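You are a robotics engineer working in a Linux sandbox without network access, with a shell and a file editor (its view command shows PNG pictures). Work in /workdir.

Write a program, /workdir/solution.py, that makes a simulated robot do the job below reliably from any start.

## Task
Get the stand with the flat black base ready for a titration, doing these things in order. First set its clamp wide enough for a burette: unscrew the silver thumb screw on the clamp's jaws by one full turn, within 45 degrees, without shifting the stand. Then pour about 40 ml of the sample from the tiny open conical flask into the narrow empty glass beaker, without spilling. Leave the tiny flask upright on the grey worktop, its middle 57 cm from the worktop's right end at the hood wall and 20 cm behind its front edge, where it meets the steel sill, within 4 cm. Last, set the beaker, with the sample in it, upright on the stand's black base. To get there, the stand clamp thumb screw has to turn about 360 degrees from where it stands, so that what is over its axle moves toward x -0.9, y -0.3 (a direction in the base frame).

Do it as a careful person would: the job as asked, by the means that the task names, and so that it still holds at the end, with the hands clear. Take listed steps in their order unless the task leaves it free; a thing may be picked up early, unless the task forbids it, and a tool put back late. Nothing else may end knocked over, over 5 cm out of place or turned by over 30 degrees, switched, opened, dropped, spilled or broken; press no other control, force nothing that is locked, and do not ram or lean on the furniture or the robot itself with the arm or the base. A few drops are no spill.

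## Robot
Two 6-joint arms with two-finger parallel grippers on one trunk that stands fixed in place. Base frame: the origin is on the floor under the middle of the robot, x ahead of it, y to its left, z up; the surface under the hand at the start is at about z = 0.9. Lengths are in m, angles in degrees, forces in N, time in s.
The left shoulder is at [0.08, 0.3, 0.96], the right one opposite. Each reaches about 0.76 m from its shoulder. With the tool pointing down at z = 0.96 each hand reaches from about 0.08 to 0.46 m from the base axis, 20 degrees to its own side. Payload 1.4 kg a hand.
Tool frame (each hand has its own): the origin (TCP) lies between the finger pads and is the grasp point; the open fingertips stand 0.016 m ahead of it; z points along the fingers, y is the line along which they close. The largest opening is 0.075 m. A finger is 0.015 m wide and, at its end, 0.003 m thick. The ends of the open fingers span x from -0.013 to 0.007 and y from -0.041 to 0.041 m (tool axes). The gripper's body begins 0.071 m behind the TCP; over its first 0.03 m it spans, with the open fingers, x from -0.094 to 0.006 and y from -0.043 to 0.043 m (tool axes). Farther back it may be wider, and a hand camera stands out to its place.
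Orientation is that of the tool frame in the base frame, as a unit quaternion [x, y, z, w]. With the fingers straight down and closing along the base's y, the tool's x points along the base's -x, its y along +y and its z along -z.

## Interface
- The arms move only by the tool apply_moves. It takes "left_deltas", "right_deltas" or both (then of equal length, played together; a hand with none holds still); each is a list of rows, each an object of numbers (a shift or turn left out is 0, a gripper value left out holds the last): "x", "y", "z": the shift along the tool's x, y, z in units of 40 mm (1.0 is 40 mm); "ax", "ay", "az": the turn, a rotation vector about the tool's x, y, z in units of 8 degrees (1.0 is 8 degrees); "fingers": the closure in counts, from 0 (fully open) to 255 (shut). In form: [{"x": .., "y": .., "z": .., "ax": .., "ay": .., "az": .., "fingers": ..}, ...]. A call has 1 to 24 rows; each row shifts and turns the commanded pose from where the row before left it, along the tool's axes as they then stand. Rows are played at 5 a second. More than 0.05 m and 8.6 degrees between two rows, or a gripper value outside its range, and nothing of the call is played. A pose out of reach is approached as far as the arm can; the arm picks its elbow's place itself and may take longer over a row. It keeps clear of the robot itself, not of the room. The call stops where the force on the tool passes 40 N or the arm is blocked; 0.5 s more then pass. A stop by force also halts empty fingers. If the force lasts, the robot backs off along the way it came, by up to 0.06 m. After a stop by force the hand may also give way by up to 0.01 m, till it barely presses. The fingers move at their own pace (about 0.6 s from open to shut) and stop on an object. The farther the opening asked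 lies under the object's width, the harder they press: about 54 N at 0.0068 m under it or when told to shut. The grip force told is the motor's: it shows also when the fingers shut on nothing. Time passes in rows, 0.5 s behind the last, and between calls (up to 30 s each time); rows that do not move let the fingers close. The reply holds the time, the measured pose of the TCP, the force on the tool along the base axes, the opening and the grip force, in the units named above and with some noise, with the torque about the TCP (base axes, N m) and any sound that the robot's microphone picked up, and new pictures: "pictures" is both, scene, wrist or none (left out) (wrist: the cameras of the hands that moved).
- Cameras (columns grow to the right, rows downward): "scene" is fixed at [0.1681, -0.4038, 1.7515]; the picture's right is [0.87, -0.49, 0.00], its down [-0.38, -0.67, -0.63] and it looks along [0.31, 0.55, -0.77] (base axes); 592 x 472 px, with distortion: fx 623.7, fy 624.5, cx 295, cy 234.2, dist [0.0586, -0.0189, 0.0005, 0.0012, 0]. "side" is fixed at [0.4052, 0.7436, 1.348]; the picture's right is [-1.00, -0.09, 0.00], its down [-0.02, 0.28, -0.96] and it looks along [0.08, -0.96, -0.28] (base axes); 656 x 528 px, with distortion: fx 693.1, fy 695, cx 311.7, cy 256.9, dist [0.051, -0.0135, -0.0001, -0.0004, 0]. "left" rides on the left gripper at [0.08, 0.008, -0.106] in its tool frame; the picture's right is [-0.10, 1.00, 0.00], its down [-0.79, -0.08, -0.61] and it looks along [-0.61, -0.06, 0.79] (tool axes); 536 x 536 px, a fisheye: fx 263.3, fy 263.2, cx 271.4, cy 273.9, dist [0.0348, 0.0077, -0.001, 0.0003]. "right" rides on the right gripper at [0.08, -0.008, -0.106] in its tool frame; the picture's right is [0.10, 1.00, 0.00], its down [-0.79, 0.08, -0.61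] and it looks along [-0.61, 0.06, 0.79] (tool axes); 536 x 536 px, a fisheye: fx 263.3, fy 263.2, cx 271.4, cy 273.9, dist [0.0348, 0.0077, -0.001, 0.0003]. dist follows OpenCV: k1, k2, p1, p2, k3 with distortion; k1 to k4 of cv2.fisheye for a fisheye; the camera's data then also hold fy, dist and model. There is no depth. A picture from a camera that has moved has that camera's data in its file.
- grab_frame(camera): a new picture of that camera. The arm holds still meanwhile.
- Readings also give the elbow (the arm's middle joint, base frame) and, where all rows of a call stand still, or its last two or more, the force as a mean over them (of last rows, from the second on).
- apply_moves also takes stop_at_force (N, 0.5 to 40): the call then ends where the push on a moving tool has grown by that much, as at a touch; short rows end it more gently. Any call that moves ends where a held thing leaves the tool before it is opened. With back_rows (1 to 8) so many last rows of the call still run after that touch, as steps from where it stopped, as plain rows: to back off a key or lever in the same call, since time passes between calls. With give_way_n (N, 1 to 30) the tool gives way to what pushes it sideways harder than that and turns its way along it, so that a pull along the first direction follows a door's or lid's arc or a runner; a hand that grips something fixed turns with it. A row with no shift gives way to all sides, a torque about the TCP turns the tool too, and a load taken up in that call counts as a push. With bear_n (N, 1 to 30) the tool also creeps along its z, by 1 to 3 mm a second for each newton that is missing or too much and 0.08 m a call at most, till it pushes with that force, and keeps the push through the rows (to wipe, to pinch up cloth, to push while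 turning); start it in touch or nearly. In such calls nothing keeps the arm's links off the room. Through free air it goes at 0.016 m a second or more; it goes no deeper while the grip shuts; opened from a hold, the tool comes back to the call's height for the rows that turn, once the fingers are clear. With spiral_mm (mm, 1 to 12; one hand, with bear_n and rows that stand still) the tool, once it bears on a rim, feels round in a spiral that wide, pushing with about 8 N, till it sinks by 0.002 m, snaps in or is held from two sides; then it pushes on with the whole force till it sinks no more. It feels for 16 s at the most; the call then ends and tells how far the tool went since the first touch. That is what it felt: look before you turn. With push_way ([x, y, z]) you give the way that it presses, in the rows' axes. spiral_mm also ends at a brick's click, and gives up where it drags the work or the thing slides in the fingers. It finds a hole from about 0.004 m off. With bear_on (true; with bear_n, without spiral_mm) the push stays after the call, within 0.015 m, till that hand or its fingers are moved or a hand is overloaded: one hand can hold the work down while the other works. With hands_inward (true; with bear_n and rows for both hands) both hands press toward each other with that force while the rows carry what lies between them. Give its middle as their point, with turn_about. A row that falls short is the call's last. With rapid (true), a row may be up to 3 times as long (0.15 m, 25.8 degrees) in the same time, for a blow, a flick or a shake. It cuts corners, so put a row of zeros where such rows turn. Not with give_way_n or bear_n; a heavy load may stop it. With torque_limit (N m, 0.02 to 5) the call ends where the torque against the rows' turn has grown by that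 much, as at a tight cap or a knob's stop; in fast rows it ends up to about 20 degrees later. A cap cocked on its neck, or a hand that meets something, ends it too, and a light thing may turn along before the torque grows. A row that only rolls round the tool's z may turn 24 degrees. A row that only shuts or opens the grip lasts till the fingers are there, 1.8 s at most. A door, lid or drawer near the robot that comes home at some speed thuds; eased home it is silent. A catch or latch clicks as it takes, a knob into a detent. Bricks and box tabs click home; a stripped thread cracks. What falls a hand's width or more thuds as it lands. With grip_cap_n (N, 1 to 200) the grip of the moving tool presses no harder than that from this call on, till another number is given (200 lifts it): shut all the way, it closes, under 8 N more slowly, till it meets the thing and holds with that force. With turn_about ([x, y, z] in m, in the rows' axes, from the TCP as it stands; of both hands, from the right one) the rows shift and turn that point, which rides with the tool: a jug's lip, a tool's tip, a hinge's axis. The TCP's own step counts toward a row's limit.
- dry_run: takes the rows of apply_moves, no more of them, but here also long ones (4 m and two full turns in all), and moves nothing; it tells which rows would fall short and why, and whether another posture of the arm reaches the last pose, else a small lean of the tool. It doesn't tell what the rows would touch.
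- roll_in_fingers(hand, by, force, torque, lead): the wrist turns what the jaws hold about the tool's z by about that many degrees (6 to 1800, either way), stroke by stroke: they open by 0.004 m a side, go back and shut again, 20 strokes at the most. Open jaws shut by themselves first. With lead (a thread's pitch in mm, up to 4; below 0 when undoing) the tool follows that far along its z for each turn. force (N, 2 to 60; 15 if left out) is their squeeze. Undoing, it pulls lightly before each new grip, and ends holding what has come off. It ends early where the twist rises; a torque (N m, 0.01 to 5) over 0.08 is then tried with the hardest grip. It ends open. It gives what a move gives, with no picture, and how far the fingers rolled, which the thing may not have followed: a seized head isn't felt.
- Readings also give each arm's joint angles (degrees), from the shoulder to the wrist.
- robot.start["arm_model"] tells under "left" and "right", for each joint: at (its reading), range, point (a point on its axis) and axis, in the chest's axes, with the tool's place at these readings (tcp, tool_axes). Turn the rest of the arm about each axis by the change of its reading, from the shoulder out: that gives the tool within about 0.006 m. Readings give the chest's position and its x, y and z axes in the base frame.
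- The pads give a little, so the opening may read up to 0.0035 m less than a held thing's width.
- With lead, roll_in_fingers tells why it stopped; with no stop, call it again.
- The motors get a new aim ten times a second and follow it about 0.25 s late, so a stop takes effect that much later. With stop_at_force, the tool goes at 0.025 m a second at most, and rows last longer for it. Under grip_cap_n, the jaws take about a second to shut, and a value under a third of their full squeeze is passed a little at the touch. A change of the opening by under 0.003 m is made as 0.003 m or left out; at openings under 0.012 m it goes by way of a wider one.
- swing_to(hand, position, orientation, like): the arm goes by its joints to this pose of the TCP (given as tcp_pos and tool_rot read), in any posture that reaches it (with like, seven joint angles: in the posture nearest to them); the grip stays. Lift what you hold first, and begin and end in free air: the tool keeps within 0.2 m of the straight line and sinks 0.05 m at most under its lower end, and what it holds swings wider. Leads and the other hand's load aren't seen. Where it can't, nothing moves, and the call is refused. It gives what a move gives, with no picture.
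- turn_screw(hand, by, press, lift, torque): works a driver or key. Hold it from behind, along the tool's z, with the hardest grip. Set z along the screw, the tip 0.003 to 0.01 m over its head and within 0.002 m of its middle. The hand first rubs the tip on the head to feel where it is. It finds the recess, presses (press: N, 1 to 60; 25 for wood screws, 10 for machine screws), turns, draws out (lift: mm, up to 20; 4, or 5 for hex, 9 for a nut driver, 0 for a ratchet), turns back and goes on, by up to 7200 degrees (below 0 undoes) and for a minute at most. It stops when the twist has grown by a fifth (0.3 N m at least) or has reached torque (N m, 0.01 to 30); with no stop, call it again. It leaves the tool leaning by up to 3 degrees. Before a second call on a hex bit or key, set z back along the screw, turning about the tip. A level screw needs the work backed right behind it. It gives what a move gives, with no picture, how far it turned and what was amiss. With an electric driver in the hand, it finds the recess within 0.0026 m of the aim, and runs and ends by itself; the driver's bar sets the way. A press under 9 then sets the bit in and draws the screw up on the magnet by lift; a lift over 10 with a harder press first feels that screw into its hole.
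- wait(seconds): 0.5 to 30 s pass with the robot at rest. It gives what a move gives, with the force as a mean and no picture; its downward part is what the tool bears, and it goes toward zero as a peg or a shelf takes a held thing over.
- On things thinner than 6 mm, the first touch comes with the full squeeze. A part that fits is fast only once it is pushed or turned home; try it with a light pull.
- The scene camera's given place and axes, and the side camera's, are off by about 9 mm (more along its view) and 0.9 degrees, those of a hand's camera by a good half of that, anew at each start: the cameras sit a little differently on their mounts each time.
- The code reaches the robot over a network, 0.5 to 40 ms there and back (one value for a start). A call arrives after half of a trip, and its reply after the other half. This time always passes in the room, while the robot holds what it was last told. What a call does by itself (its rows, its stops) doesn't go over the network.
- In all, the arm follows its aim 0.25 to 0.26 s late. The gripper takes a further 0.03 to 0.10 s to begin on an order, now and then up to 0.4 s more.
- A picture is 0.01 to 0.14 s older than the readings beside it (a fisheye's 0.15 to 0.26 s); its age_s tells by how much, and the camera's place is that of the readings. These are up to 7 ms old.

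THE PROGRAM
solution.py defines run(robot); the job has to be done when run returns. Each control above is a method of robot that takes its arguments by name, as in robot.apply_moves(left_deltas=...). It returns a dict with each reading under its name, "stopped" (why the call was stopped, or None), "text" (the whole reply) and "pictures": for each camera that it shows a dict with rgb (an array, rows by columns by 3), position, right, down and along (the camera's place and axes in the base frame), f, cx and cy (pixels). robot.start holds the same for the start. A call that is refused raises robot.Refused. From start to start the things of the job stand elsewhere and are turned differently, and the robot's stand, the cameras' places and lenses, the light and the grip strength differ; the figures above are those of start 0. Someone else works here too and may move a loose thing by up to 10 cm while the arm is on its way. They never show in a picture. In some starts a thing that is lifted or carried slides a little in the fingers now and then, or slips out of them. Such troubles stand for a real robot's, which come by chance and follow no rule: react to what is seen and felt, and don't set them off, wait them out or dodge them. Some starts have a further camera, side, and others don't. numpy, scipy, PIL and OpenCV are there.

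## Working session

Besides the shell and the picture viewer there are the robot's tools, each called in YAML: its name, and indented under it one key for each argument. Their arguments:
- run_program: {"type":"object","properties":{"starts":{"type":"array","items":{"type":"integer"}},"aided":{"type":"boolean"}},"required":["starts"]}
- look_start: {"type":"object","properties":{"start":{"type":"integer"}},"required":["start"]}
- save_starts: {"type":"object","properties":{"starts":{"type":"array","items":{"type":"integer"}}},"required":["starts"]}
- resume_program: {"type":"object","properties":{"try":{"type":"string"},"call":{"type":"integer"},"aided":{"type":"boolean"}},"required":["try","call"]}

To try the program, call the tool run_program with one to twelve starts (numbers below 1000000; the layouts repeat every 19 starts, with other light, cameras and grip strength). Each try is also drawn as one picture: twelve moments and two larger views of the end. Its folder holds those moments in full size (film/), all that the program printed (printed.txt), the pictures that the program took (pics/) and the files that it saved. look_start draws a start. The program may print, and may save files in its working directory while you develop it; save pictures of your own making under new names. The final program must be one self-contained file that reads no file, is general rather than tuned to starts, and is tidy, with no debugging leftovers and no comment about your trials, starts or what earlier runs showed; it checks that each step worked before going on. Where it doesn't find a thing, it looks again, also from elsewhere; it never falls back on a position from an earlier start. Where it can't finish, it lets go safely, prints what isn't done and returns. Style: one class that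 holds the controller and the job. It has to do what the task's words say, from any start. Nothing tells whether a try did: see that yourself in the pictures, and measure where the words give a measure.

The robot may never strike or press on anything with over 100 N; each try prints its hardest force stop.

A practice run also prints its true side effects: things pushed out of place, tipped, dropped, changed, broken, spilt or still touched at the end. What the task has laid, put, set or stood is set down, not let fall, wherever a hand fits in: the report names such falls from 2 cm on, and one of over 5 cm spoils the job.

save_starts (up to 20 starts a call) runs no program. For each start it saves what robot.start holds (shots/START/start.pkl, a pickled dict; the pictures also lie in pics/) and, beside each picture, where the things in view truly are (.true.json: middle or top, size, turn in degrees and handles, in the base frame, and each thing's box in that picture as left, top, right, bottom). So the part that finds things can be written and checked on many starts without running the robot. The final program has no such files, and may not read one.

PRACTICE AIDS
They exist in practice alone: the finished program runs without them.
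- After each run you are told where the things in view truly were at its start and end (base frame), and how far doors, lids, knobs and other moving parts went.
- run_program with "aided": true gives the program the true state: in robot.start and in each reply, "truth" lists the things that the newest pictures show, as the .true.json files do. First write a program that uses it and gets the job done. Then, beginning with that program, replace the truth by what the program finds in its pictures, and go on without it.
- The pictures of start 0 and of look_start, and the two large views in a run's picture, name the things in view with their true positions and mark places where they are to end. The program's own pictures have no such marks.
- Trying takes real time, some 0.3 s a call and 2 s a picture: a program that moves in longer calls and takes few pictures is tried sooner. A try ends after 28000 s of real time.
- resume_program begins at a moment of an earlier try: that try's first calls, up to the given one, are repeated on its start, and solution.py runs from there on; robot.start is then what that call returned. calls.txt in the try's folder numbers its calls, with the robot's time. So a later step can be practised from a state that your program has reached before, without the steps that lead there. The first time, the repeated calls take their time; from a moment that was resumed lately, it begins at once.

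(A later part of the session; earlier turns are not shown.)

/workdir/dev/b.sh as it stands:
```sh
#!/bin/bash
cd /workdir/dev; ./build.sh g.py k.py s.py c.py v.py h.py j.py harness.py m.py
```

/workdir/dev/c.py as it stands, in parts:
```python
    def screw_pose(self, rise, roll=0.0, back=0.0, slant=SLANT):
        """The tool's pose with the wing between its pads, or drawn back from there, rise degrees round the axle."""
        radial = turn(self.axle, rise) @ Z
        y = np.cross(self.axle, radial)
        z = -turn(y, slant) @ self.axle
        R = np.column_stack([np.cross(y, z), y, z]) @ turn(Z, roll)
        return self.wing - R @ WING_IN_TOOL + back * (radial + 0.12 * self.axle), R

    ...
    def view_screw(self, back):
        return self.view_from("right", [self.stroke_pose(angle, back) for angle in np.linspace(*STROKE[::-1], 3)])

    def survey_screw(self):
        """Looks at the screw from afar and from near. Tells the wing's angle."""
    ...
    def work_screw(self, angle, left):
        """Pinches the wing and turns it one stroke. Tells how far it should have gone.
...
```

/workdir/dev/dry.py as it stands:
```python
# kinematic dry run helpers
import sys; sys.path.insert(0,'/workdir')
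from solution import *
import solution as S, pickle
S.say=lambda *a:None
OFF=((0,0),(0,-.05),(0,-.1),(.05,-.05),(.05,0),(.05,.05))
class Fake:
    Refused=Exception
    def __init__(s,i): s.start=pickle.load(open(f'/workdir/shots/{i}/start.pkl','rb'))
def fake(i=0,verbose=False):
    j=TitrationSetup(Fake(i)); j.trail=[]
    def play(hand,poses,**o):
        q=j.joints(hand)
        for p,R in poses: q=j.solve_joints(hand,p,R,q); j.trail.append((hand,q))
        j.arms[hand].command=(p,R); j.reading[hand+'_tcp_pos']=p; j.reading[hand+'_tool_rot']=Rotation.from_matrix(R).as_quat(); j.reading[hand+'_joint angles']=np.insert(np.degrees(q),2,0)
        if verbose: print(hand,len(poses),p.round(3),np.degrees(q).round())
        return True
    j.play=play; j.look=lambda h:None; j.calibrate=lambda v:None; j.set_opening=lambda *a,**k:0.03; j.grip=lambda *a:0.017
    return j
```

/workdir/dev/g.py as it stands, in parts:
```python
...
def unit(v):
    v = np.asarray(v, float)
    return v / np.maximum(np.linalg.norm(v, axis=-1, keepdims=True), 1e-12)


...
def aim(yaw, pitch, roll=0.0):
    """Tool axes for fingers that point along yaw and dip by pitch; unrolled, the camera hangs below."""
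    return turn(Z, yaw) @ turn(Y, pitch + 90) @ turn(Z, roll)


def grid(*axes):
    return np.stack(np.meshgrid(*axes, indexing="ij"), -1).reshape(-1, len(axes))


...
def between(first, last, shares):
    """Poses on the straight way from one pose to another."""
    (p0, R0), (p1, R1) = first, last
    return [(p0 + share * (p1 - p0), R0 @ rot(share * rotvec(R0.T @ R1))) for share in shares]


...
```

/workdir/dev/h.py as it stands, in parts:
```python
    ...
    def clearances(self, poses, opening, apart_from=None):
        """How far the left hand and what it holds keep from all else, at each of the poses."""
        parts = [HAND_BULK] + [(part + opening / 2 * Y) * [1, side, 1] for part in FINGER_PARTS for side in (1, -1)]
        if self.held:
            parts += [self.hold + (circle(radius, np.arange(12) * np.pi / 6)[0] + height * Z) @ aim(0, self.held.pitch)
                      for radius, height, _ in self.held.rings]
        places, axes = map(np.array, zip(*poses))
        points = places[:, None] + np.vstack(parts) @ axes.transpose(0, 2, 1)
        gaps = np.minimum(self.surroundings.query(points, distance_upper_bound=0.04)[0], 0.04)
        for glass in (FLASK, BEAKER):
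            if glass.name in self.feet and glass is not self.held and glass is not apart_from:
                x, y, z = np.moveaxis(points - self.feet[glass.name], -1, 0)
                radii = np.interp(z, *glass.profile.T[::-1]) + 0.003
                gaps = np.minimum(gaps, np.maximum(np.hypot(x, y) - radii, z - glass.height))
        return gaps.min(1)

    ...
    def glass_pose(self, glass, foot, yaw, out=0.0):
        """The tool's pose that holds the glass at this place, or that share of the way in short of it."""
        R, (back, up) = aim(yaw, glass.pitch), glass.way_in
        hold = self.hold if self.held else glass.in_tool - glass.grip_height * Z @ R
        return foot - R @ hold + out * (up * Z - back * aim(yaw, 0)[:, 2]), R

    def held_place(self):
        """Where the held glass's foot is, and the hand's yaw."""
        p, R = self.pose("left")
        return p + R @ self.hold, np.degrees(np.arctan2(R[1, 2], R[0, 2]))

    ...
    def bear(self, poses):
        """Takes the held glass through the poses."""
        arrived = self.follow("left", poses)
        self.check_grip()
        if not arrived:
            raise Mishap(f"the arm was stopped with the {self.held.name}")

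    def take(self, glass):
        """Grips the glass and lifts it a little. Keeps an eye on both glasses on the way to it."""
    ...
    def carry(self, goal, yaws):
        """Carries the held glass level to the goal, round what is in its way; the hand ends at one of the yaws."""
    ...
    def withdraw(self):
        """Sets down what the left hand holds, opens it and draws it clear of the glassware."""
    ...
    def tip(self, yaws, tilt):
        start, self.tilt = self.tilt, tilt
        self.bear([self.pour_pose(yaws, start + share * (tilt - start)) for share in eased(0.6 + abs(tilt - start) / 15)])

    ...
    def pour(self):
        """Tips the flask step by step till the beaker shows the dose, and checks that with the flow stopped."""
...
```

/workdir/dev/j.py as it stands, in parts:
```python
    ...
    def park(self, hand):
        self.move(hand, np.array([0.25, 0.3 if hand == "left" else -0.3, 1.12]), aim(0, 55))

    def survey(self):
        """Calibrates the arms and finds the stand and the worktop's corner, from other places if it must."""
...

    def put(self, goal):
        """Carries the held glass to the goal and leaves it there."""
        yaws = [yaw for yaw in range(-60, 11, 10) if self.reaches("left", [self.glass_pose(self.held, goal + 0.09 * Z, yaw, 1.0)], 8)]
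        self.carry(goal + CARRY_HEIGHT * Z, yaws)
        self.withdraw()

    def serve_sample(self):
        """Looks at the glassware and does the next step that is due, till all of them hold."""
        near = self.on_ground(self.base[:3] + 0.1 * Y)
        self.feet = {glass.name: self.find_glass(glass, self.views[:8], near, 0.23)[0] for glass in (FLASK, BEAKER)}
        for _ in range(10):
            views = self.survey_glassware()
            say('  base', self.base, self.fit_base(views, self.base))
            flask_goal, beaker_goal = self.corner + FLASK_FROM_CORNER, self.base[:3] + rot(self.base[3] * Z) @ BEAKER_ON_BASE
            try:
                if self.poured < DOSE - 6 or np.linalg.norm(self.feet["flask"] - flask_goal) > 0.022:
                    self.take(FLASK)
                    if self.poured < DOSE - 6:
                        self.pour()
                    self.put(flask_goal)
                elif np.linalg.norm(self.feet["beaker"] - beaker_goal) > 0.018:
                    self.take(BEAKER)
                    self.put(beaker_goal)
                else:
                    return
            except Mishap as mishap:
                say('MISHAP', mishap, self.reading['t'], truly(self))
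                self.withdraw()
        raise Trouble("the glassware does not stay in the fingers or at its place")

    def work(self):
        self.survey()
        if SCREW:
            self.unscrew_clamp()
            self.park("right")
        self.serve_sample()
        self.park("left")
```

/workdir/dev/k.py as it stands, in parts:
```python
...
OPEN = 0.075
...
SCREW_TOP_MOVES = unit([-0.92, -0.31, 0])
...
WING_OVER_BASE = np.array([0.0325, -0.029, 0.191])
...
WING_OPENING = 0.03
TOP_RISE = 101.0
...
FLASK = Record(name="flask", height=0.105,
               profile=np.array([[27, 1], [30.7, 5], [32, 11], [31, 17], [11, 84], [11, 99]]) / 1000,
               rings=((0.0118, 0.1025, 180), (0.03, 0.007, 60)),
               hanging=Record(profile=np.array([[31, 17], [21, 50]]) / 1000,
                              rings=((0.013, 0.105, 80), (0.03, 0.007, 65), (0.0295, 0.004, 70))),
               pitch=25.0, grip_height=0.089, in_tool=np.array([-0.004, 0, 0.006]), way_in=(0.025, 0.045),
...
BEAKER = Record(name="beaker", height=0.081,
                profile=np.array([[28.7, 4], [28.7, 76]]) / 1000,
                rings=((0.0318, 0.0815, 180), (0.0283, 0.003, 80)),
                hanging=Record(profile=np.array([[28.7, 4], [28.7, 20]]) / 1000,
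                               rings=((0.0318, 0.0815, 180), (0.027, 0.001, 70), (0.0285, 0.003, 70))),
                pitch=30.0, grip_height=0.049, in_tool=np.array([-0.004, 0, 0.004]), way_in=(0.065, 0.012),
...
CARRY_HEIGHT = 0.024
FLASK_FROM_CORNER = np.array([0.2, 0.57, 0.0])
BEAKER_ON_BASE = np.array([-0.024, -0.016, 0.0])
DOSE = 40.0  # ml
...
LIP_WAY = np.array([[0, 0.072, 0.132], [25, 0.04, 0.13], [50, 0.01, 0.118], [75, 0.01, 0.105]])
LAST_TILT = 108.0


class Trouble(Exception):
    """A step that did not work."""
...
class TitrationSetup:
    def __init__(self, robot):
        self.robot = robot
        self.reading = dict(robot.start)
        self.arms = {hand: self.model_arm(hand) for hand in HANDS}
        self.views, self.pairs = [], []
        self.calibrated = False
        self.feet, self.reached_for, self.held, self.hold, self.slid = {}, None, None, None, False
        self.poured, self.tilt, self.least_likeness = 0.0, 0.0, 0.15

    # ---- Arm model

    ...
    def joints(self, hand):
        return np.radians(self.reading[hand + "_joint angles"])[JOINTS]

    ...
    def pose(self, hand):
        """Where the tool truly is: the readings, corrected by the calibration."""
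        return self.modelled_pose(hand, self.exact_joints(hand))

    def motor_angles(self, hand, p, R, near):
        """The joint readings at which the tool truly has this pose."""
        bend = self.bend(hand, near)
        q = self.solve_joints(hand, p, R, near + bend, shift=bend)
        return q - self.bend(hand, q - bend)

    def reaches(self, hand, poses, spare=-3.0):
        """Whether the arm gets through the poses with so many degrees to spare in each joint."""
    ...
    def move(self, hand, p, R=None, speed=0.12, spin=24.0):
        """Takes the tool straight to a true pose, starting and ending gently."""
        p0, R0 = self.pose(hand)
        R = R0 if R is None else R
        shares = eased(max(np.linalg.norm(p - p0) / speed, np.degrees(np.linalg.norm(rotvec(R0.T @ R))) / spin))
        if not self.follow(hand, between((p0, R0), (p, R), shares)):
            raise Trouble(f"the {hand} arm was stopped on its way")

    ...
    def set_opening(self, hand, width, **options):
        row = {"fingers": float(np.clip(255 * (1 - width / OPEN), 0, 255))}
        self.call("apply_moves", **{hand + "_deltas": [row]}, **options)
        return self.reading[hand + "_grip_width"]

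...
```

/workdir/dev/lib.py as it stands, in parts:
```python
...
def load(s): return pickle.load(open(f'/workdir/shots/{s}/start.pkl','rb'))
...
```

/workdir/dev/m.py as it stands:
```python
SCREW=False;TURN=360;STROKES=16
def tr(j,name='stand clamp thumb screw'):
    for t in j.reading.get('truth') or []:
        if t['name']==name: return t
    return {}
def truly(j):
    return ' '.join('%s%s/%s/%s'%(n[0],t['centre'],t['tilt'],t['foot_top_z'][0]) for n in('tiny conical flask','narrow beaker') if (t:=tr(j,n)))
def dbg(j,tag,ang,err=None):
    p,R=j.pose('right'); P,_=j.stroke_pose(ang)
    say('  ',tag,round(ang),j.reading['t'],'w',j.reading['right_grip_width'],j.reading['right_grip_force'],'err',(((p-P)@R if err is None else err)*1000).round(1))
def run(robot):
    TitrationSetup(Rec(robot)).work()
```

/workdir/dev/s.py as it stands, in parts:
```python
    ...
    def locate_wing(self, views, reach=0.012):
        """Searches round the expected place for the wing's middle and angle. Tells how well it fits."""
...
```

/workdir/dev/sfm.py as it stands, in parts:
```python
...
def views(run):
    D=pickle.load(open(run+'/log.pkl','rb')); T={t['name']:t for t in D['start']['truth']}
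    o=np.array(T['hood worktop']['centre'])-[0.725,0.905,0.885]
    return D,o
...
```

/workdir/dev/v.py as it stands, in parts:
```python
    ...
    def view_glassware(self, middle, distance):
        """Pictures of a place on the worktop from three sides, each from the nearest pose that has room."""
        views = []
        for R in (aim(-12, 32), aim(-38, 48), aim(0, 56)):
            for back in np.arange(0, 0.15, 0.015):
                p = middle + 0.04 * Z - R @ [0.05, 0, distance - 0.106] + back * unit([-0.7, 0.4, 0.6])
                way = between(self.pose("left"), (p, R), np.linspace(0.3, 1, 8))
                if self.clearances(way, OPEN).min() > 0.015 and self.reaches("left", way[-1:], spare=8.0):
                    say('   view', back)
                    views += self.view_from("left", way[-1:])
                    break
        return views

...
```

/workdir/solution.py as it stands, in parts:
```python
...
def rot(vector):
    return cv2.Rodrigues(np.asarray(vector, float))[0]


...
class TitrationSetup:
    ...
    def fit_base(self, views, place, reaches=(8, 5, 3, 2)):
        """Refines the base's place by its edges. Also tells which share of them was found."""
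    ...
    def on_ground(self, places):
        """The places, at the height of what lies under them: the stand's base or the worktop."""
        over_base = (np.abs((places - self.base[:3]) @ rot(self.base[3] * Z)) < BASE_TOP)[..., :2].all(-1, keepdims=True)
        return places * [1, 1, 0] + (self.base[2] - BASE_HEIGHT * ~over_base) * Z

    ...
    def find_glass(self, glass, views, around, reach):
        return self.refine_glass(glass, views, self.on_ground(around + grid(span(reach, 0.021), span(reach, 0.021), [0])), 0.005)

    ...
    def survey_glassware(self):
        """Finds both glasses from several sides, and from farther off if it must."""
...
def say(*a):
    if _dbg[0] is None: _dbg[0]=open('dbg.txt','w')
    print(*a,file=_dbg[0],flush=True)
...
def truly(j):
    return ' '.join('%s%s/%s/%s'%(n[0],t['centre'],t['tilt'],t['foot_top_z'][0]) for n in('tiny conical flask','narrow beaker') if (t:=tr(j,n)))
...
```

```bash
cd /workdir/dev; python3 - <<'EOF'
s=open('j.py').read(); i=s.index('    def put(self')
s=s[:i]+'''    def put(self, goal):
        """Carries the held glass to the goal and leaves it there."""
        yaws = [yaw for yaw in range(-60, 11, 10) if self.reaches("left", [self.glass_pose(self.held, goal + 0.09 * Z, yaw, 1.0)], 8)]
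        self.carry(goal + CARRY_HEIGHT * Z, yaws or [-30])
        self.withdraw()

    def next_step(self, spare_place):
        """Looks at the glassware and does the first step that is due. Tells whether all of them hold."""
        place, share = self.fit_base(self.survey_glassware(), self.base)
        say('  base', self.base, place, share)
        if share < 0.35 or np.linalg.norm(place[:2] - self.base[:2]) > 0.025:
            self.survey()
        goals = {"flask": self.corner + FLASK_FROM_CORNER, "beaker": self.base[:3] + rot(self.base[3] * Z) @ BEAKER_ON_BASE}
        if "pouring the sample" not in self.done or np.linalg.norm(self.feet["flask"] - goals["flask"]) > 0.022:
            self.done.discard("placing the flask")
            if np.linalg.norm(self.feet["beaker"] - goals["flask"]) < 0.08:
                self.take(BEAKER)
                self.put(spare_place)
                return False
            self.take(FLASK)
            if "pouring the sample" not in self.done:
                self.pour()
                self.done.add("pouring the sample")
            self.put(goals["flask"])
            return False
        self.done.add("placing the flask")
        if np.linalg.norm(self.feet["beaker"] - goals["beaker"]) > 0.018:
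            self.take(BEAKER)
            self.put(goals["beaker"])
            return False
        self.done.add("placing the beaker")
        return True

    def serve_sample(self):
        near = self.on_ground(self.base[:3] + 0.1 * Y)
        self.feet = {glass.name: self.find_glass(glass, self.views[:8], near, 0.23)[0] for glass in (FLASK, BEAKER)}
        first_place = self.on_ground(self.feet["beaker"])
        for _ in range(12):
            try:
                self.withdraw()
                if self.next_step(first_place):
                    return
            except Mishap as mishap:
                print(f"Beginning the step anew, since {mishap}.")
                say('MISHAP', mishap, self.reading['t'], truly(self))
        raise Trouble("the glassware does not stay in the fingers or at its place")

    def attempt(self, *steps):
        """Does the steps in their order, till one of them fails."""
        try:
            for step in steps:
                step()
        except (Trouble, self.robot.Refused) as trouble:
            print(f"Stopping, since {trouble}.")
            say('TROUBLE', trouble, self.reading['t'], truly(self))

    def work(self):
        self.attempt(self.survey, self.unscrew_clamp, self.serve_sample)
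        self.attempt(self.withdraw, lambda: self.park("left"))
        undone = [step for step in STEPS if step not in self.done]
        print(f"Not done: {', '.join(undone)}." if undone else f"Done; the beaker shows about {self.poured:.0f} ml.")
'''
open('j.py','w').write(s)
def sub(f,a,b):
    s=open(f).read(); assert s.count(a)==1,(f,a,s.count(a)); open(f,'w').write(s.replace(a,b))
sub('k.py','LAST_TILT = 108.0\n','LAST_TILT = 108.0\nSTEPS = ("unscrewing the clamp", "pouring the sample", "placing the flask", "placing the beaker")\n')
sub('k.py','''0.0, 0.0, 0.15
''','''0.0, 0.0, 0.15
        self.done = set()
''')
sub('h.py','''            if self.held:
                self.tip(yaws, 0)
''','''            if self.held:
                self.tip(yaws, 0)
        if self.poured < DOSE - 10:
            raise Trouble(f"the beaker shows only {self.poured:.0f} ml")
''')
EOF
ls old old/v18; sed -n '/def unscrew_clamp/,/^    def [a-z_]*(self/p' ../runs/014*0/solution.py 2>/dev/null | head -50; ls ../runs | tr '\n' ' '
```

```text
old:
c.py
c_v2.py
c_v3.py
c_v4.py
g.py
k.py
s.py
sv.py
v.py
v18
v19

old/v18:
c.py
g.py
h.py
j.py
k.py
m.py
s.py
v.py
002_start0 003_start0 003_start13 003_start7 003_start9 004_start0 005_start0 005_start1 005_start13 005_start9 006_start0 007_start0 008_start0 008_start4 008_start5 008_start6 009_start4 009_start6 010_start4 010_start5 011_start4 011_start5 012_start4 012_start5 013_start5 014_start5 015_start0 016_start0 017_start17 017_start29 017_start33 017_start53 018_start17 018_start29 018_start33 018_start53 019_start101 019_start102 019_start103 019_start104 019_start105 019_start17 019_start33 019_start53 
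```

```bash
cd /workdir/dev; python3 - <<'EOF'
s=open('c.py').read(); i=s.index('    def unscrew_clamp')
s=s[:i]+'''    def turn_wing(self):
        """Turns the screw stroke by stroke, and counts its turn by the wing's angle in the pictures."""
        first = angle = self.survey_screw()
        for _ in range(STROKES):
            if angle - first > TURN - 20:
                break
            expected = angle + self.work_screw(angle, first + TURN - angle)
            seen, score = self.locate_wing(self.view_screw(0.025), 0.003)
            if score < 0.4 or abs((seen - expected + 90) % 180 - 90) > 25:
                seen = self.survey_screw()
            angle = expected + (seen - expected + 110) % 180 - 110
            say('ANGLE', expected - first, 'turned', angle - first, tr(self).get('now'))
        if abs(angle - first - TURN) > 40:
            raise Trouble(f"the thumb screw has turned by {angle - first:.0f} degrees")

    def unscrew_clamp(self):
        self.axle = rot(self.base[3] * Z) @ np.cross(Z, SCREW_TOP_MOVES)
        self.wing = self.base[:3] + rot(self.base[3] * Z) @ WING_OVER_BASE
        lowest = [rise for rise in range(54, 70) if self.reaches("right", [self.screw_pose(rise, 45, -0.012)])]
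        self.rises = min(lowest, default=70), TOP_RISE
        try:
            self.turn_wing()
            self.done.add("unscrewing the clamp")
        finally:
            self.set_opening("right", WING_OPENING)
            self.move("right", *self.screw_pose(60, 0.0, 0.14, 80))
            self.park("right")
'''
open('c.py','w').write(s)
s=open('m.py').read().replace('SCREW=False;','')
open('m.py','w').write(s)
EOF
./b.sh; cat > t39.py <<'EOF'
from dry import *
import time
PL=pickle.load(open('places.pkl','rb')); SU=pickle.load(open('surr_016.pkl','rb')); rng=np.random.default_rng(1)
tree0=spatial.KDTree(SU[SU[:,2]<0.01][:,:2])
def one(i,fl,be,goal):
    j=fake(0); out=[]
    j.base=np.r_[goal-[0.076,0.164],0.918,0]; j.corner=np.r_[goal-[0.2,0.57],0.9]
    j.surroundings=spatial.KDTree(SU+j.base[:3]); j.feet={'flask':np.r_[fl,0.9],'beaker':np.r_[be,0.9]}; first=[np.r_[PL[i%19][1],0.9]]
    S.say=lambda *a:out.append('%d'%(a[2].min())) if 'roomiest' in a[0] else out.append('V%d'%a[1]) if 'glassware' in a[0] else out.append('b%d'%round(a[1]/0.015)) if 'view' in a[0] else None
    j.call=lambda *a,**k:None; j.reading['text']=''; j.check_grip=lambda:None; j.sight=lambda g,v:j.feet[g.name]; j.check_slide=lambda v:None; j.fit_base=lambda v,b:(b,1)
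    j.find_glass=lambda g,*a,**k:(j.feet[g.name],0.3); j.read_beaker=lambda:max(0,(max(j.tilt,j.__dict__.get('mx',0))-80)*2.5) if not j.__dict__.update(mx=max(j.tilt,j.__dict__.get('mx',0))) else 0
    def sd():
        f,y=j.held_place(); f=j.on_ground(f); j.bear([j.glass_pose(j.held,f,y)]); j.feet[j.held.name]=f
    j.set_down=sd; j.park('left'); j.park('right'); t0=time.time()
    try:
        for k in range(6):
            if j.next_step(first[0]): break
        j.park('left')
    except Trouble as e: out.append('FAIL '+str(e))
    Q=np.degrees([q for h,q in j.trail if h=='left']); L=np.degrees(j.arms['left'].limits.T)
    print(i,(fl-goal+[0.6,0.1]).round(2),(be-goal+[0.6,0.1]).round(2),' '.join(out),'m',min((Q-L[0]).min(),(L[1]-Q).min()).round(),round(time.time()-t0),flush=True)
if sys.argv[1]=='plain':
    for i,(fl,be,goal) in enumerate(PL): one(i,fl,be,goal)
else:
    for i in range(int(sys.argv[1])):
        fl,be,goal=PL[i%19]
        while True:
            a=rng.uniform(0,7); d=rng.uniform(0.04,0.1)*np.array([np.cos(a),np.sin(a)]); f,b=(fl+d,be) if i%2 else (fl,be+d); m=f if i%2 else b
            if np.linalg.norm(f-b)>0.075 and tree0.query(m-goal+[0.076,0.164])[0]>0.038 and m[0]-goal[0]>-0.18: break
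        one(i,f,b,goal)
EOF
export OMP_NUM_THREADS=1; (timeout 550 python3 t39.py 24 > o2.txt 2>&1 &) ; timeout 550 python3 t39.py plain; cat o2.txt
```

```text
0 [0.46 0.15] [0.45 0.06] b0 b0 b0 V3 23 40 24 21 b0 b0 b0 V3 38 19 b0 b0 V2 m 1.0 5
1 [0.46 0.15] [0.44 0.06] b0 b0 b0 V3 23 40 24 21 b0 b0 V2 40 19 b0 b0 b0 FAIL the flask and the beaker were not both found standing m 1.0 5
2 [0.46 0.16] [0.43 0.06] b0 b0 b0 V3 25 40 24 23 b0 b0 b2 V3 38 19 b0 b1 V2 m 1.0 5
3 [0.52 0.15] [0.45 0.06] b0 b0 b0 V3 21 40 24 21 b0 b0 b0 V3 36 19 b0 b0 V2 m 1.0 5
4 [0.48 0.15] [0.47 0.06] b0 b0 V2 25 38 24 19 b0 b0 V2 37 19 b0 b9 V2 m 1.0 4
5 [0.46 0.15] [0.45 0.07] b0 b0 b0 V3 18 40 24 20 b0 b0 V2 40 19 b0 b1 V2 m 1.0 5
6 [0.53 0.16] [0.44 0.08] b0 b0 V2 22 35 22 23 b0 b0 V2 40 19 b0 b0 b0 FAIL the flask and the beaker were not both found standing m 1.0 5
7 [0.49 0.16] [0.5  0.06] b0 b0 b0 V3 26 40 24 26 b0 b0 V2 37 19 b0 b0 V2 m 1.0 5
8 [0.52 0.16] [0.45 0.06] b0 b0 V2 24 40 24 20 b0 b0 V2 37 19 b0 b9 V2 m 1.0 5
9 [0.45 0.15] [0.43 0.06] b0 b0 b0 V3 26 40 24 22 b0 b0 b3 V3 37 19 b0 b1 V2 m 1.0 6
10 [0.49 0.15] [0.43 0.05] b0 b0 b1 V3 25 40 24 22 b0 b0 V2 34 19 b0 b0 b0 FAIL the flask and the beaker were not both found standing m 1.0 5
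11 [0.48 0.15] [0.43 0.05] b0 b0 b0 V3 25 40 24 23 b0 b0 V2 34 19 b0 b5 V2 m 1.0 5
12 [0.48 0.15] [0.46 0.06] b0 b0 V2 25 40 24 20 b0 b0 V2 36 19 b0 b9 V2 m 1.0 4
13 [0.45 0.16] [0.48 0.06] b0 b0 b0 V3 27 40 24 25 b0 b0 V2 40 19 b0 b1 V2 m 1.0 5
14 [0.48 0.16] [0.51 0.07] b0 b0 V2 24 36 24 24 b0 b0 V2 40 19 b0 b9 V2 m 1.0 5
15 [0.53 0.15] [0.43 0.09] b0 b0 b0 V3 21 24 21 22 b0 b0 b0 V3 40 19 b0 b0 V2 m 1.0 6
16 [0.5  0.15] [0.5  0.05] b0 b0 b1 V3 25 40 24 27 b0 b0 V2 33 19 b0 b5 V2 m 1.0 5
17 [0.5  0.16] [0.44 0.06] b0 b0 b0 V3 22 40 24 21 b0 b0 b0 V3 40 19 b0 b0 V2 m 1.0 5
18 [0.48 0.15] [0.47 0.06] b0 b0 b0 V3 25 40 24 20 b0 b0 b2 V3 37 19 b0 b0 V2 m 1.0 5
0 [0.46 0.15] [0.52 0.1 ] b0 b0 b0 V3 FAIL the left hand has no room at the glassware m 1.0 0
1 [0.53 0.17] [0.44 0.06] b0 b0 V2 24 40 24 21 b0 b0 V2 40 19 b0 b0 b0 FAIL the flask and the beaker were not both found standing m 1.0 5
2 [0.46 0.16] [0.5  0.05] b0 b0 b0 V3 25 40 24 28 b0 b0 V2 32 19 b0 b1 V2 m 1.0 5
3 [0.57 0.13] [0.45 0.06] b0 b0 b0 V3 26 40 24 21 b0 b0 b0 V3 36 19 b0 b0 V2 m 1.0 6
4 [0.48 0.15] [0.54 0.05] b0 b0 V2 27 28 b0 b0 V2 25 36 24 19 b0 b0 V2 36 19 b0 b9 V2 m 1.0 7
5 [0.54 0.11] [0.45 0.07] b0 b0 b0 V3 22 40 24 20 b0 b0 V2 40 19 b0 b1 V2 m 1.0 5
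6 [0.53 0.16] [0.47 0.04] b0 b0 V2 25 40 24 22 b0 b1 V2 30 19 b0 b0 b0 FAIL the flask and the beaker were not both found standing m 1.0 5
7 [0.53 0.14] [0.5  0.06] b0 b0 b0 V3 21 40 23 26 b0 b0 V2 37 19 b0 b0 V2 m 1.0 5
8 [0.52 0.16] [0.49 0.03] b0 b0 V2 24 39 24 21 b0 b0 V2 29 19 b0 b9 V2 m 1.0 5
9 [0.53 0.13] [0.43 0.06] b0 b0 b0 V3 22 40 24 22 b0 b0 b3 V3 37 19 b0 b1 V2 m 1.0 5
10 [0.49 0.15] [0.43 0.1 ] b0 b0 b0 V3 18 20 16 18 b0 b0 V2 40 19 b0 b0 b0 FAIL the flask and the beaker were not both found standing m 1.0 5
11 [0.54 0.18] [0.43 0.05] b0 b0 b0 V3 18 40 21 23 b0 b0 V2 34 19 b0 b5 V2 m 1.0 5
12 [0.48 0.15] [0.53 0.06] b0 b0 V2 16 29 b0 b0 V2 25 40 24 20 b0 b0 V2 35 19 b0 b9 V2 m 1.0 6
13 [0.51 0.16] [0.48 0.06] b0 b0 b0 V3 26 40 24 25 b0 b0 V2 40 19 b0 b1 V2 m 1.0 5
14 [0.48 0.16] [0.55 0.1 ] b0 b0 V2 FAIL the left hand has no room at the glassware m 1.0 0
15 [0.6  0.13] [0.43 0.09] b0 b0 b0 V3 32 24 16 22 b0 b0 b0 V3 40 19 b0 b0 V2 m 1.0 6
16 [0.5  0.15] [0.42 0.1 ] b0 b0 b0 V3 22 19 16 19 b0 b0 V2 40 19 b0 b5 V2 m 1.0 4
17 [0.57 0.17] [0.44 0.06] b0 b0 b0 V3 12 40 16 21 b0 b0 b0 V3 40 19 b0 b0 V2 m 1.0 5
18 [0.48 0.15] [0.55 0.11] b0 b0 b0 V3 FAIL the left hand has no room at the glassware m 1.0 0
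19 [0.51 0.16] [0.45 0.06] b0 b0 b0 V3 23 40 24 21 b0 b0 b0 V3 38 19 b0 b0 V2 m 1.0 5
20 [0.46 0.15] [0.49 0.08] b0 b0 b1 V3 18 28 24 18 b0 b1 V2 40 19 b0 b0 b0 FAIL the flask and the beaker were not both found standing m 1.0 5
```

```bash
cd /workdir/dev; export OMP_NUM_THREADS=1; cat > t63.py <<'EOF'
from dry import *
PL=pickle.load(open('places.pkl','rb')); SU=pickle.load(open('surr_016.pkl','rb'))
for i in (1,4,0):
  fl,be,goal=PL[i]; j=fake(0); j.base=np.r_[goal-[0.076,0.164],0.918,0]; j.surroundings=spatial.KDTree(SU+j.base[:3]); j.park('left')
  L=np.degrees(j.arms['left'].limits.T)
  if i==1: print(L.round())
  for feet in ({'flask':np.r_[fl,0.9],'beaker':np.r_[be,0.9]},{'flask':np.r_[goal,0.9],'beaker':j.base[:3]+BEAKER_ON_BASE}):
    j.feet=feet; middle=j.on_ground(np.mean(list(j.feet.values()),0)); print(i,middle.round(3))
    for ang in ((-12,32),(-38,48),(0,56),(-45,32),(-20,56),(-15,45)):
        R=aim(*ang); o=[]
        for back in (0,0.045,0.09,0.135):
            p = middle + 0.04 * Z - R @ [0.05, 0, 0.22 - 0.106] + back * unit([-0.7, 0.4, 0.6])
            try: q=np.degrees(j.motor_angles('left',p,R,j.joints('left'))); m=np.minimum(q-L[0],L[1]-q); s='j%d:%d'%(m.argmin(),m.min())
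            except Trouble: s='X'
            o.append('%s/%d'%(s,j.clearances([(p,R)],OPEN)[0]*1000))
        print('   ',ang,*o)
EOF
python3 t63.py
```

```text
[[-148.  -88.   18.  -88.    2. -118.]
 [ 173.  118.  175.   88.  178.  118.]]
1 [0.5   0.056 0.9  ]
    (-12, 32) j4:65/40 j3:63/40 j3:55/40 j3:46/40
    (-38, 48) j3:41/37 j3:36/40 j3:30/40 j3:23/40
    (0, 56) j3:13/40 j3:11/40 j3:7/40 j3:2/40
    (-45, 32) j4:66/24 j3:63/40 j3:55/40 j3:46/40
    (-20, 56) j3:22/40 j3:19/40 j3:15/40 j3:9/40
    (-15, 45) j3:46/35 j3:41/40 j3:34/40 j3:27/40
1 [ 0.6  -0.04  0.9 ]
    (-12, 32) j2:49/33 j2:55/40 j3:54/40 j3:49/40
    (-38, 48) X/40 X/40 X/40 X/40
    (0, 56) X/21 X/40 X/40 X/40
    (-45, 32) j2:54/40 j2:59/40 j3:58/40 j3:53/40
    (-20, 56) X/34 X/40 X/40 X/40
    (-15, 45) X/40 X/40 j2:8/40 j2:16/40
4 [0.478 0.003 0.9  ]
    (-12, 32) j4:57/35 j4:56/40 j3:51/40 j3:42/40
    (-38, 48) j3:41/37 j3:37/40 j3:31/40 j3:24/40
    (0, 56) X/40 j3:3/40 j3:0/40 X/40
    (-45, 32) j2:66/24 j2:65/40 j3:58/40 j3:49/40
    (-20, 56) j3:18/40 j3:16/40 j3:12/40 j3:6/40
    (-15, 45) j3:43/35 j3:38/40 j3:31/40 j3:24/40
4 [ 0.55 -0.09  0.9 ]
    (-12, 32) j2:47/33 j2:53/40 j3:50/40 j3:44/40
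    (-38, 48) X/40 X/40 j2:4/40 j2:13/40
    (0, 56) X/21 X/40 X/40 X/40
    (-45, 32) j2:60/40 j3:65/40 j3:60/40 j3:55/40
    (-20, 56) X/34 X/40 X/40 X/40
    (-15, 45) X/40 X/40 j2:7/40 j3:12/40
0 [0.454 0.104 0.9  ]
    (-12, 32) j2:54/36 j2:55/40 j3:49/40 j3:39/40
    (-38, 48) j3:43/37 j3:36/40 j3:29/40 j3:20/40
    (0, 56) j3:24/40 j3:19/40 j3:13/40 j3:6/40
    (-45, 32) j2:56/24 j3:57/40 j3:47/40 j3:36/40
    (-20, 56) j3:29/40 j3:24/40 j3:18/40 j3:11/40
    (-15, 45) j3:48/35 j3:41/40 j3:33/40 j3:25/40
0 [0.55 0.01 0.9 ]
    (-12, 32) j4:64/33 j3:63/40 j3:57/40 j3:49/40
    (-38, 48) j2:31/40 j3:31/40 j3:27/40 j3:22/40
    (0, 56) X/21 X/40 X/40 X/40
    (-45, 32) j4:69/40 j3:65/40 j3:59/40 j3:51/40
    (-20, 56) X/34 X/40 X/40 X/40
    (-15, 45) j3:39/40 j3:36/40 j3:32/40 j3:26/40
```

```bash
cd /workdir/dev; export OMP_NUM_THREADS=1; python3 - <<'EOF'
def sub(f,a,b):
    s=open(f).read(); assert s.count(a)==1,(f,a,s.count(a)); open(f,'w').write(s.replace(a,b))
sub('v.py','''        """Pictures of a place on the worktop from three sides, each from the nearest pose that has room."""
        views = []
        for R in (aim(-12, 32), aim(-38, 48), aim(0, 56)):
            for back in np.arange(0, 0.15, 0.015):
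                p = middle + 0.04 * Z - R @ [0.05, 0, distance - 0.106] + back * unit([-0.7, 0.4, 0.6])
                way = between(self.pose("left"), (p, R), np.linspace(0.3, 1, 8))
                if self.clearances(way, OPEN).min() > 0.015 and self.reaches("left", way[-1:], spare=8.0):
                    say('   view', back)
''','''        """Pictures of a place on the worktop from three sides, each from as steep and near as there is room."""
        views = []
        for yaw, steepest in ((-40, 48), (-16, 32), (4, 56)):
            for back, pitch in grid([0, 0.03, 0.06, 0.1], np.arange(steepest, 30, -4)):
                R = aim(yaw, pitch)
                p = middle + 0.04 * Z - R @ [0.05, 0, distance - 0.106] + back * unit([-0.7, 0.4, 0.6])
                way = between(self.pose("left"), (p, R), np.linspace(0.3, 1, 8))
                if self.clearances(way, OPEN).min() > 0.015 and self.reaches("left", way[-1:], spare=10.0):
                    say('   view', back, pitch)
''')
sub('t39.py',"out.append('b%d'%round(a[1]/0.015))","out.append('%d/%d'%(a[1]*100,a[2]))")
EOF
./b.sh;  (timeout 550 python3 t39.py 20 > o2.txt 2>&1 &) ; timeout 550 python3 t39.py plain | cut -c1-170; cat o2.txt | grep -v "V3.*V3.*V3"| cut -c1-170
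```

```text
0 [0.46 0.15] [0.45 0.06] 0/48 0/32 0/56 V3 23 40 24 21 0/48 0/32 0/52 V3 38 19 0/48 0/32 0/44 V3 m 1.0 5
1 [0.46 0.15] [0.44 0.06] 0/48 0/32 0/56 V3 23 40 24 21 0/48 0/32 0/44 V3 40 19 0/40 0/32 0/32 V3 m 1.0 4
2 [0.46 0.16] [0.43 0.06] 0/48 0/32 0/56 V3 25 40 24 23 0/48 0/32 0/52 V3 38 19 0/44 0/32 0/44 V3 m 1.0 4
3 [0.52 0.15] [0.45 0.06] 0/48 0/32 0/56 V3 21 40 24 21 0/48 0/32 0/52 V3 36 19 0/48 0/32 0/44 V3 m 1.0 5
4 [0.48 0.15] [0.47 0.06] 0/48 0/32 0/52 V3 25 38 24 19 0/48 0/32 0/40 V3 37 19 0/40 0/32 0/32 V3 m 1.0 4
5 [0.46 0.15] [0.45 0.07] 0/48 0/32 0/56 V3 18 40 24 20 0/48 0/32 0/52 V3 40 19 0/44 0/32 0/44 V3 m 1.0 5
6 [0.53 0.16] [0.44 0.08] 0/48 0/32 0/52 V3 22 35 22 23 0/48 0/32 0/44 V3 40 19 0/40 0/32 0/32 V3 m 1.0 4
7 [0.49 0.16] [0.5  0.06] 0/48 0/32 0/56 V3 26 40 24 26 0/48 0/32 0/52 V3 37 19 0/48 0/32 0/44 V3 m 1.0 5
8 [0.52 0.16] [0.45 0.06] 0/48 0/32 0/52 V3 24 40 24 20 0/48 0/32 0/44 V3 37 19 0/40 0/32 0/32 V3 m 1.0 4
9 [0.45 0.15] [0.43 0.06] 0/48 0/32 0/56 V3 26 40 24 22 0/48 0/32 0/52 V3 37 19 0/44 0/32 0/44 V3 m 1.0 4
10 [0.49 0.15] [0.43 0.05] 0/48 0/32 0/52 V3 25 40 24 22 0/48 0/32 0/44 V3 34 19 0/40 0/32 0/32 V3 m 1.0 4
11 [0.48 0.15] [0.43 0.05] 0/48 0/32 0/56 V3 25 40 24 23 0/48 0/32 0/48 V3 34 19 0/44 0/32 0/36 V3 m 1.0 4
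12 [0.48 0.15] [0.46 0.06] 0/48 0/32 0/52 V3 25 40 24 20 0/48 0/32 0/44 V3 36 19 0/40 0/32 0/32 V3 m 1.0 4
13 [0.45 0.16] [0.48 0.06] 0/48 0/32 0/56 V3 27 40 24 25 0/48 0/32 0/48 V3 40 19 0/44 0/32 0/36 V3 m 1.0 4
14 [0.48 0.16] [0.51 0.07] 0/48 0/32 0/52 V3 24 36 24 24 0/48 0/32 0/40 V3 40 19 0/40 0/32 3/32 V3 m 1.0 4
15 [0.53 0.15] [0.43 0.09] 0/48 0/32 0/56 V3 21 24 21 22 0/48 0/32 0/56 V3 40 19 0/48 0/32 0/44 V3 m 1.0 4
16 [0.5  0.15] [0.5  0.05] 0/48 0/32 0/52 V3 25 40 24 27 0/48 0/32 0/44 V3 33 19 0/44 0/32 0/36 V3 m 1.0 5
17 [0.5  0.16] [0.44 0.06] 0/48 0/32 0/56 V3 22 40 24 21 0/48 0/32 0/52 V3 40 19 0/48 0/32 0/44 V3 m 1.0 4
18 [0.48 0.15] [0.47 0.06] 0/48 0/32 0/56 V3 25 40 24 20 0/48 0/32 0/52 V3 37 19 0/48 0/32 0/44 V3 m 1.0 5
0 [0.46 0.15] [0.52 0.1 ] 0/48 0/32 0/56 V3 FAIL the left hand has no room at the glassware m 1.0 0
14 [0.48 0.16] [0.55 0.1 ] 0/48 0/32 0/52 V3 FAIL the left hand has no room at the glassware m 1.0 0
18 [0.48 0.15] [0.55 0.11] 0/48 0/32 0/56 V3 FAIL the left hand has no room at the glassware m 1.0 0
```

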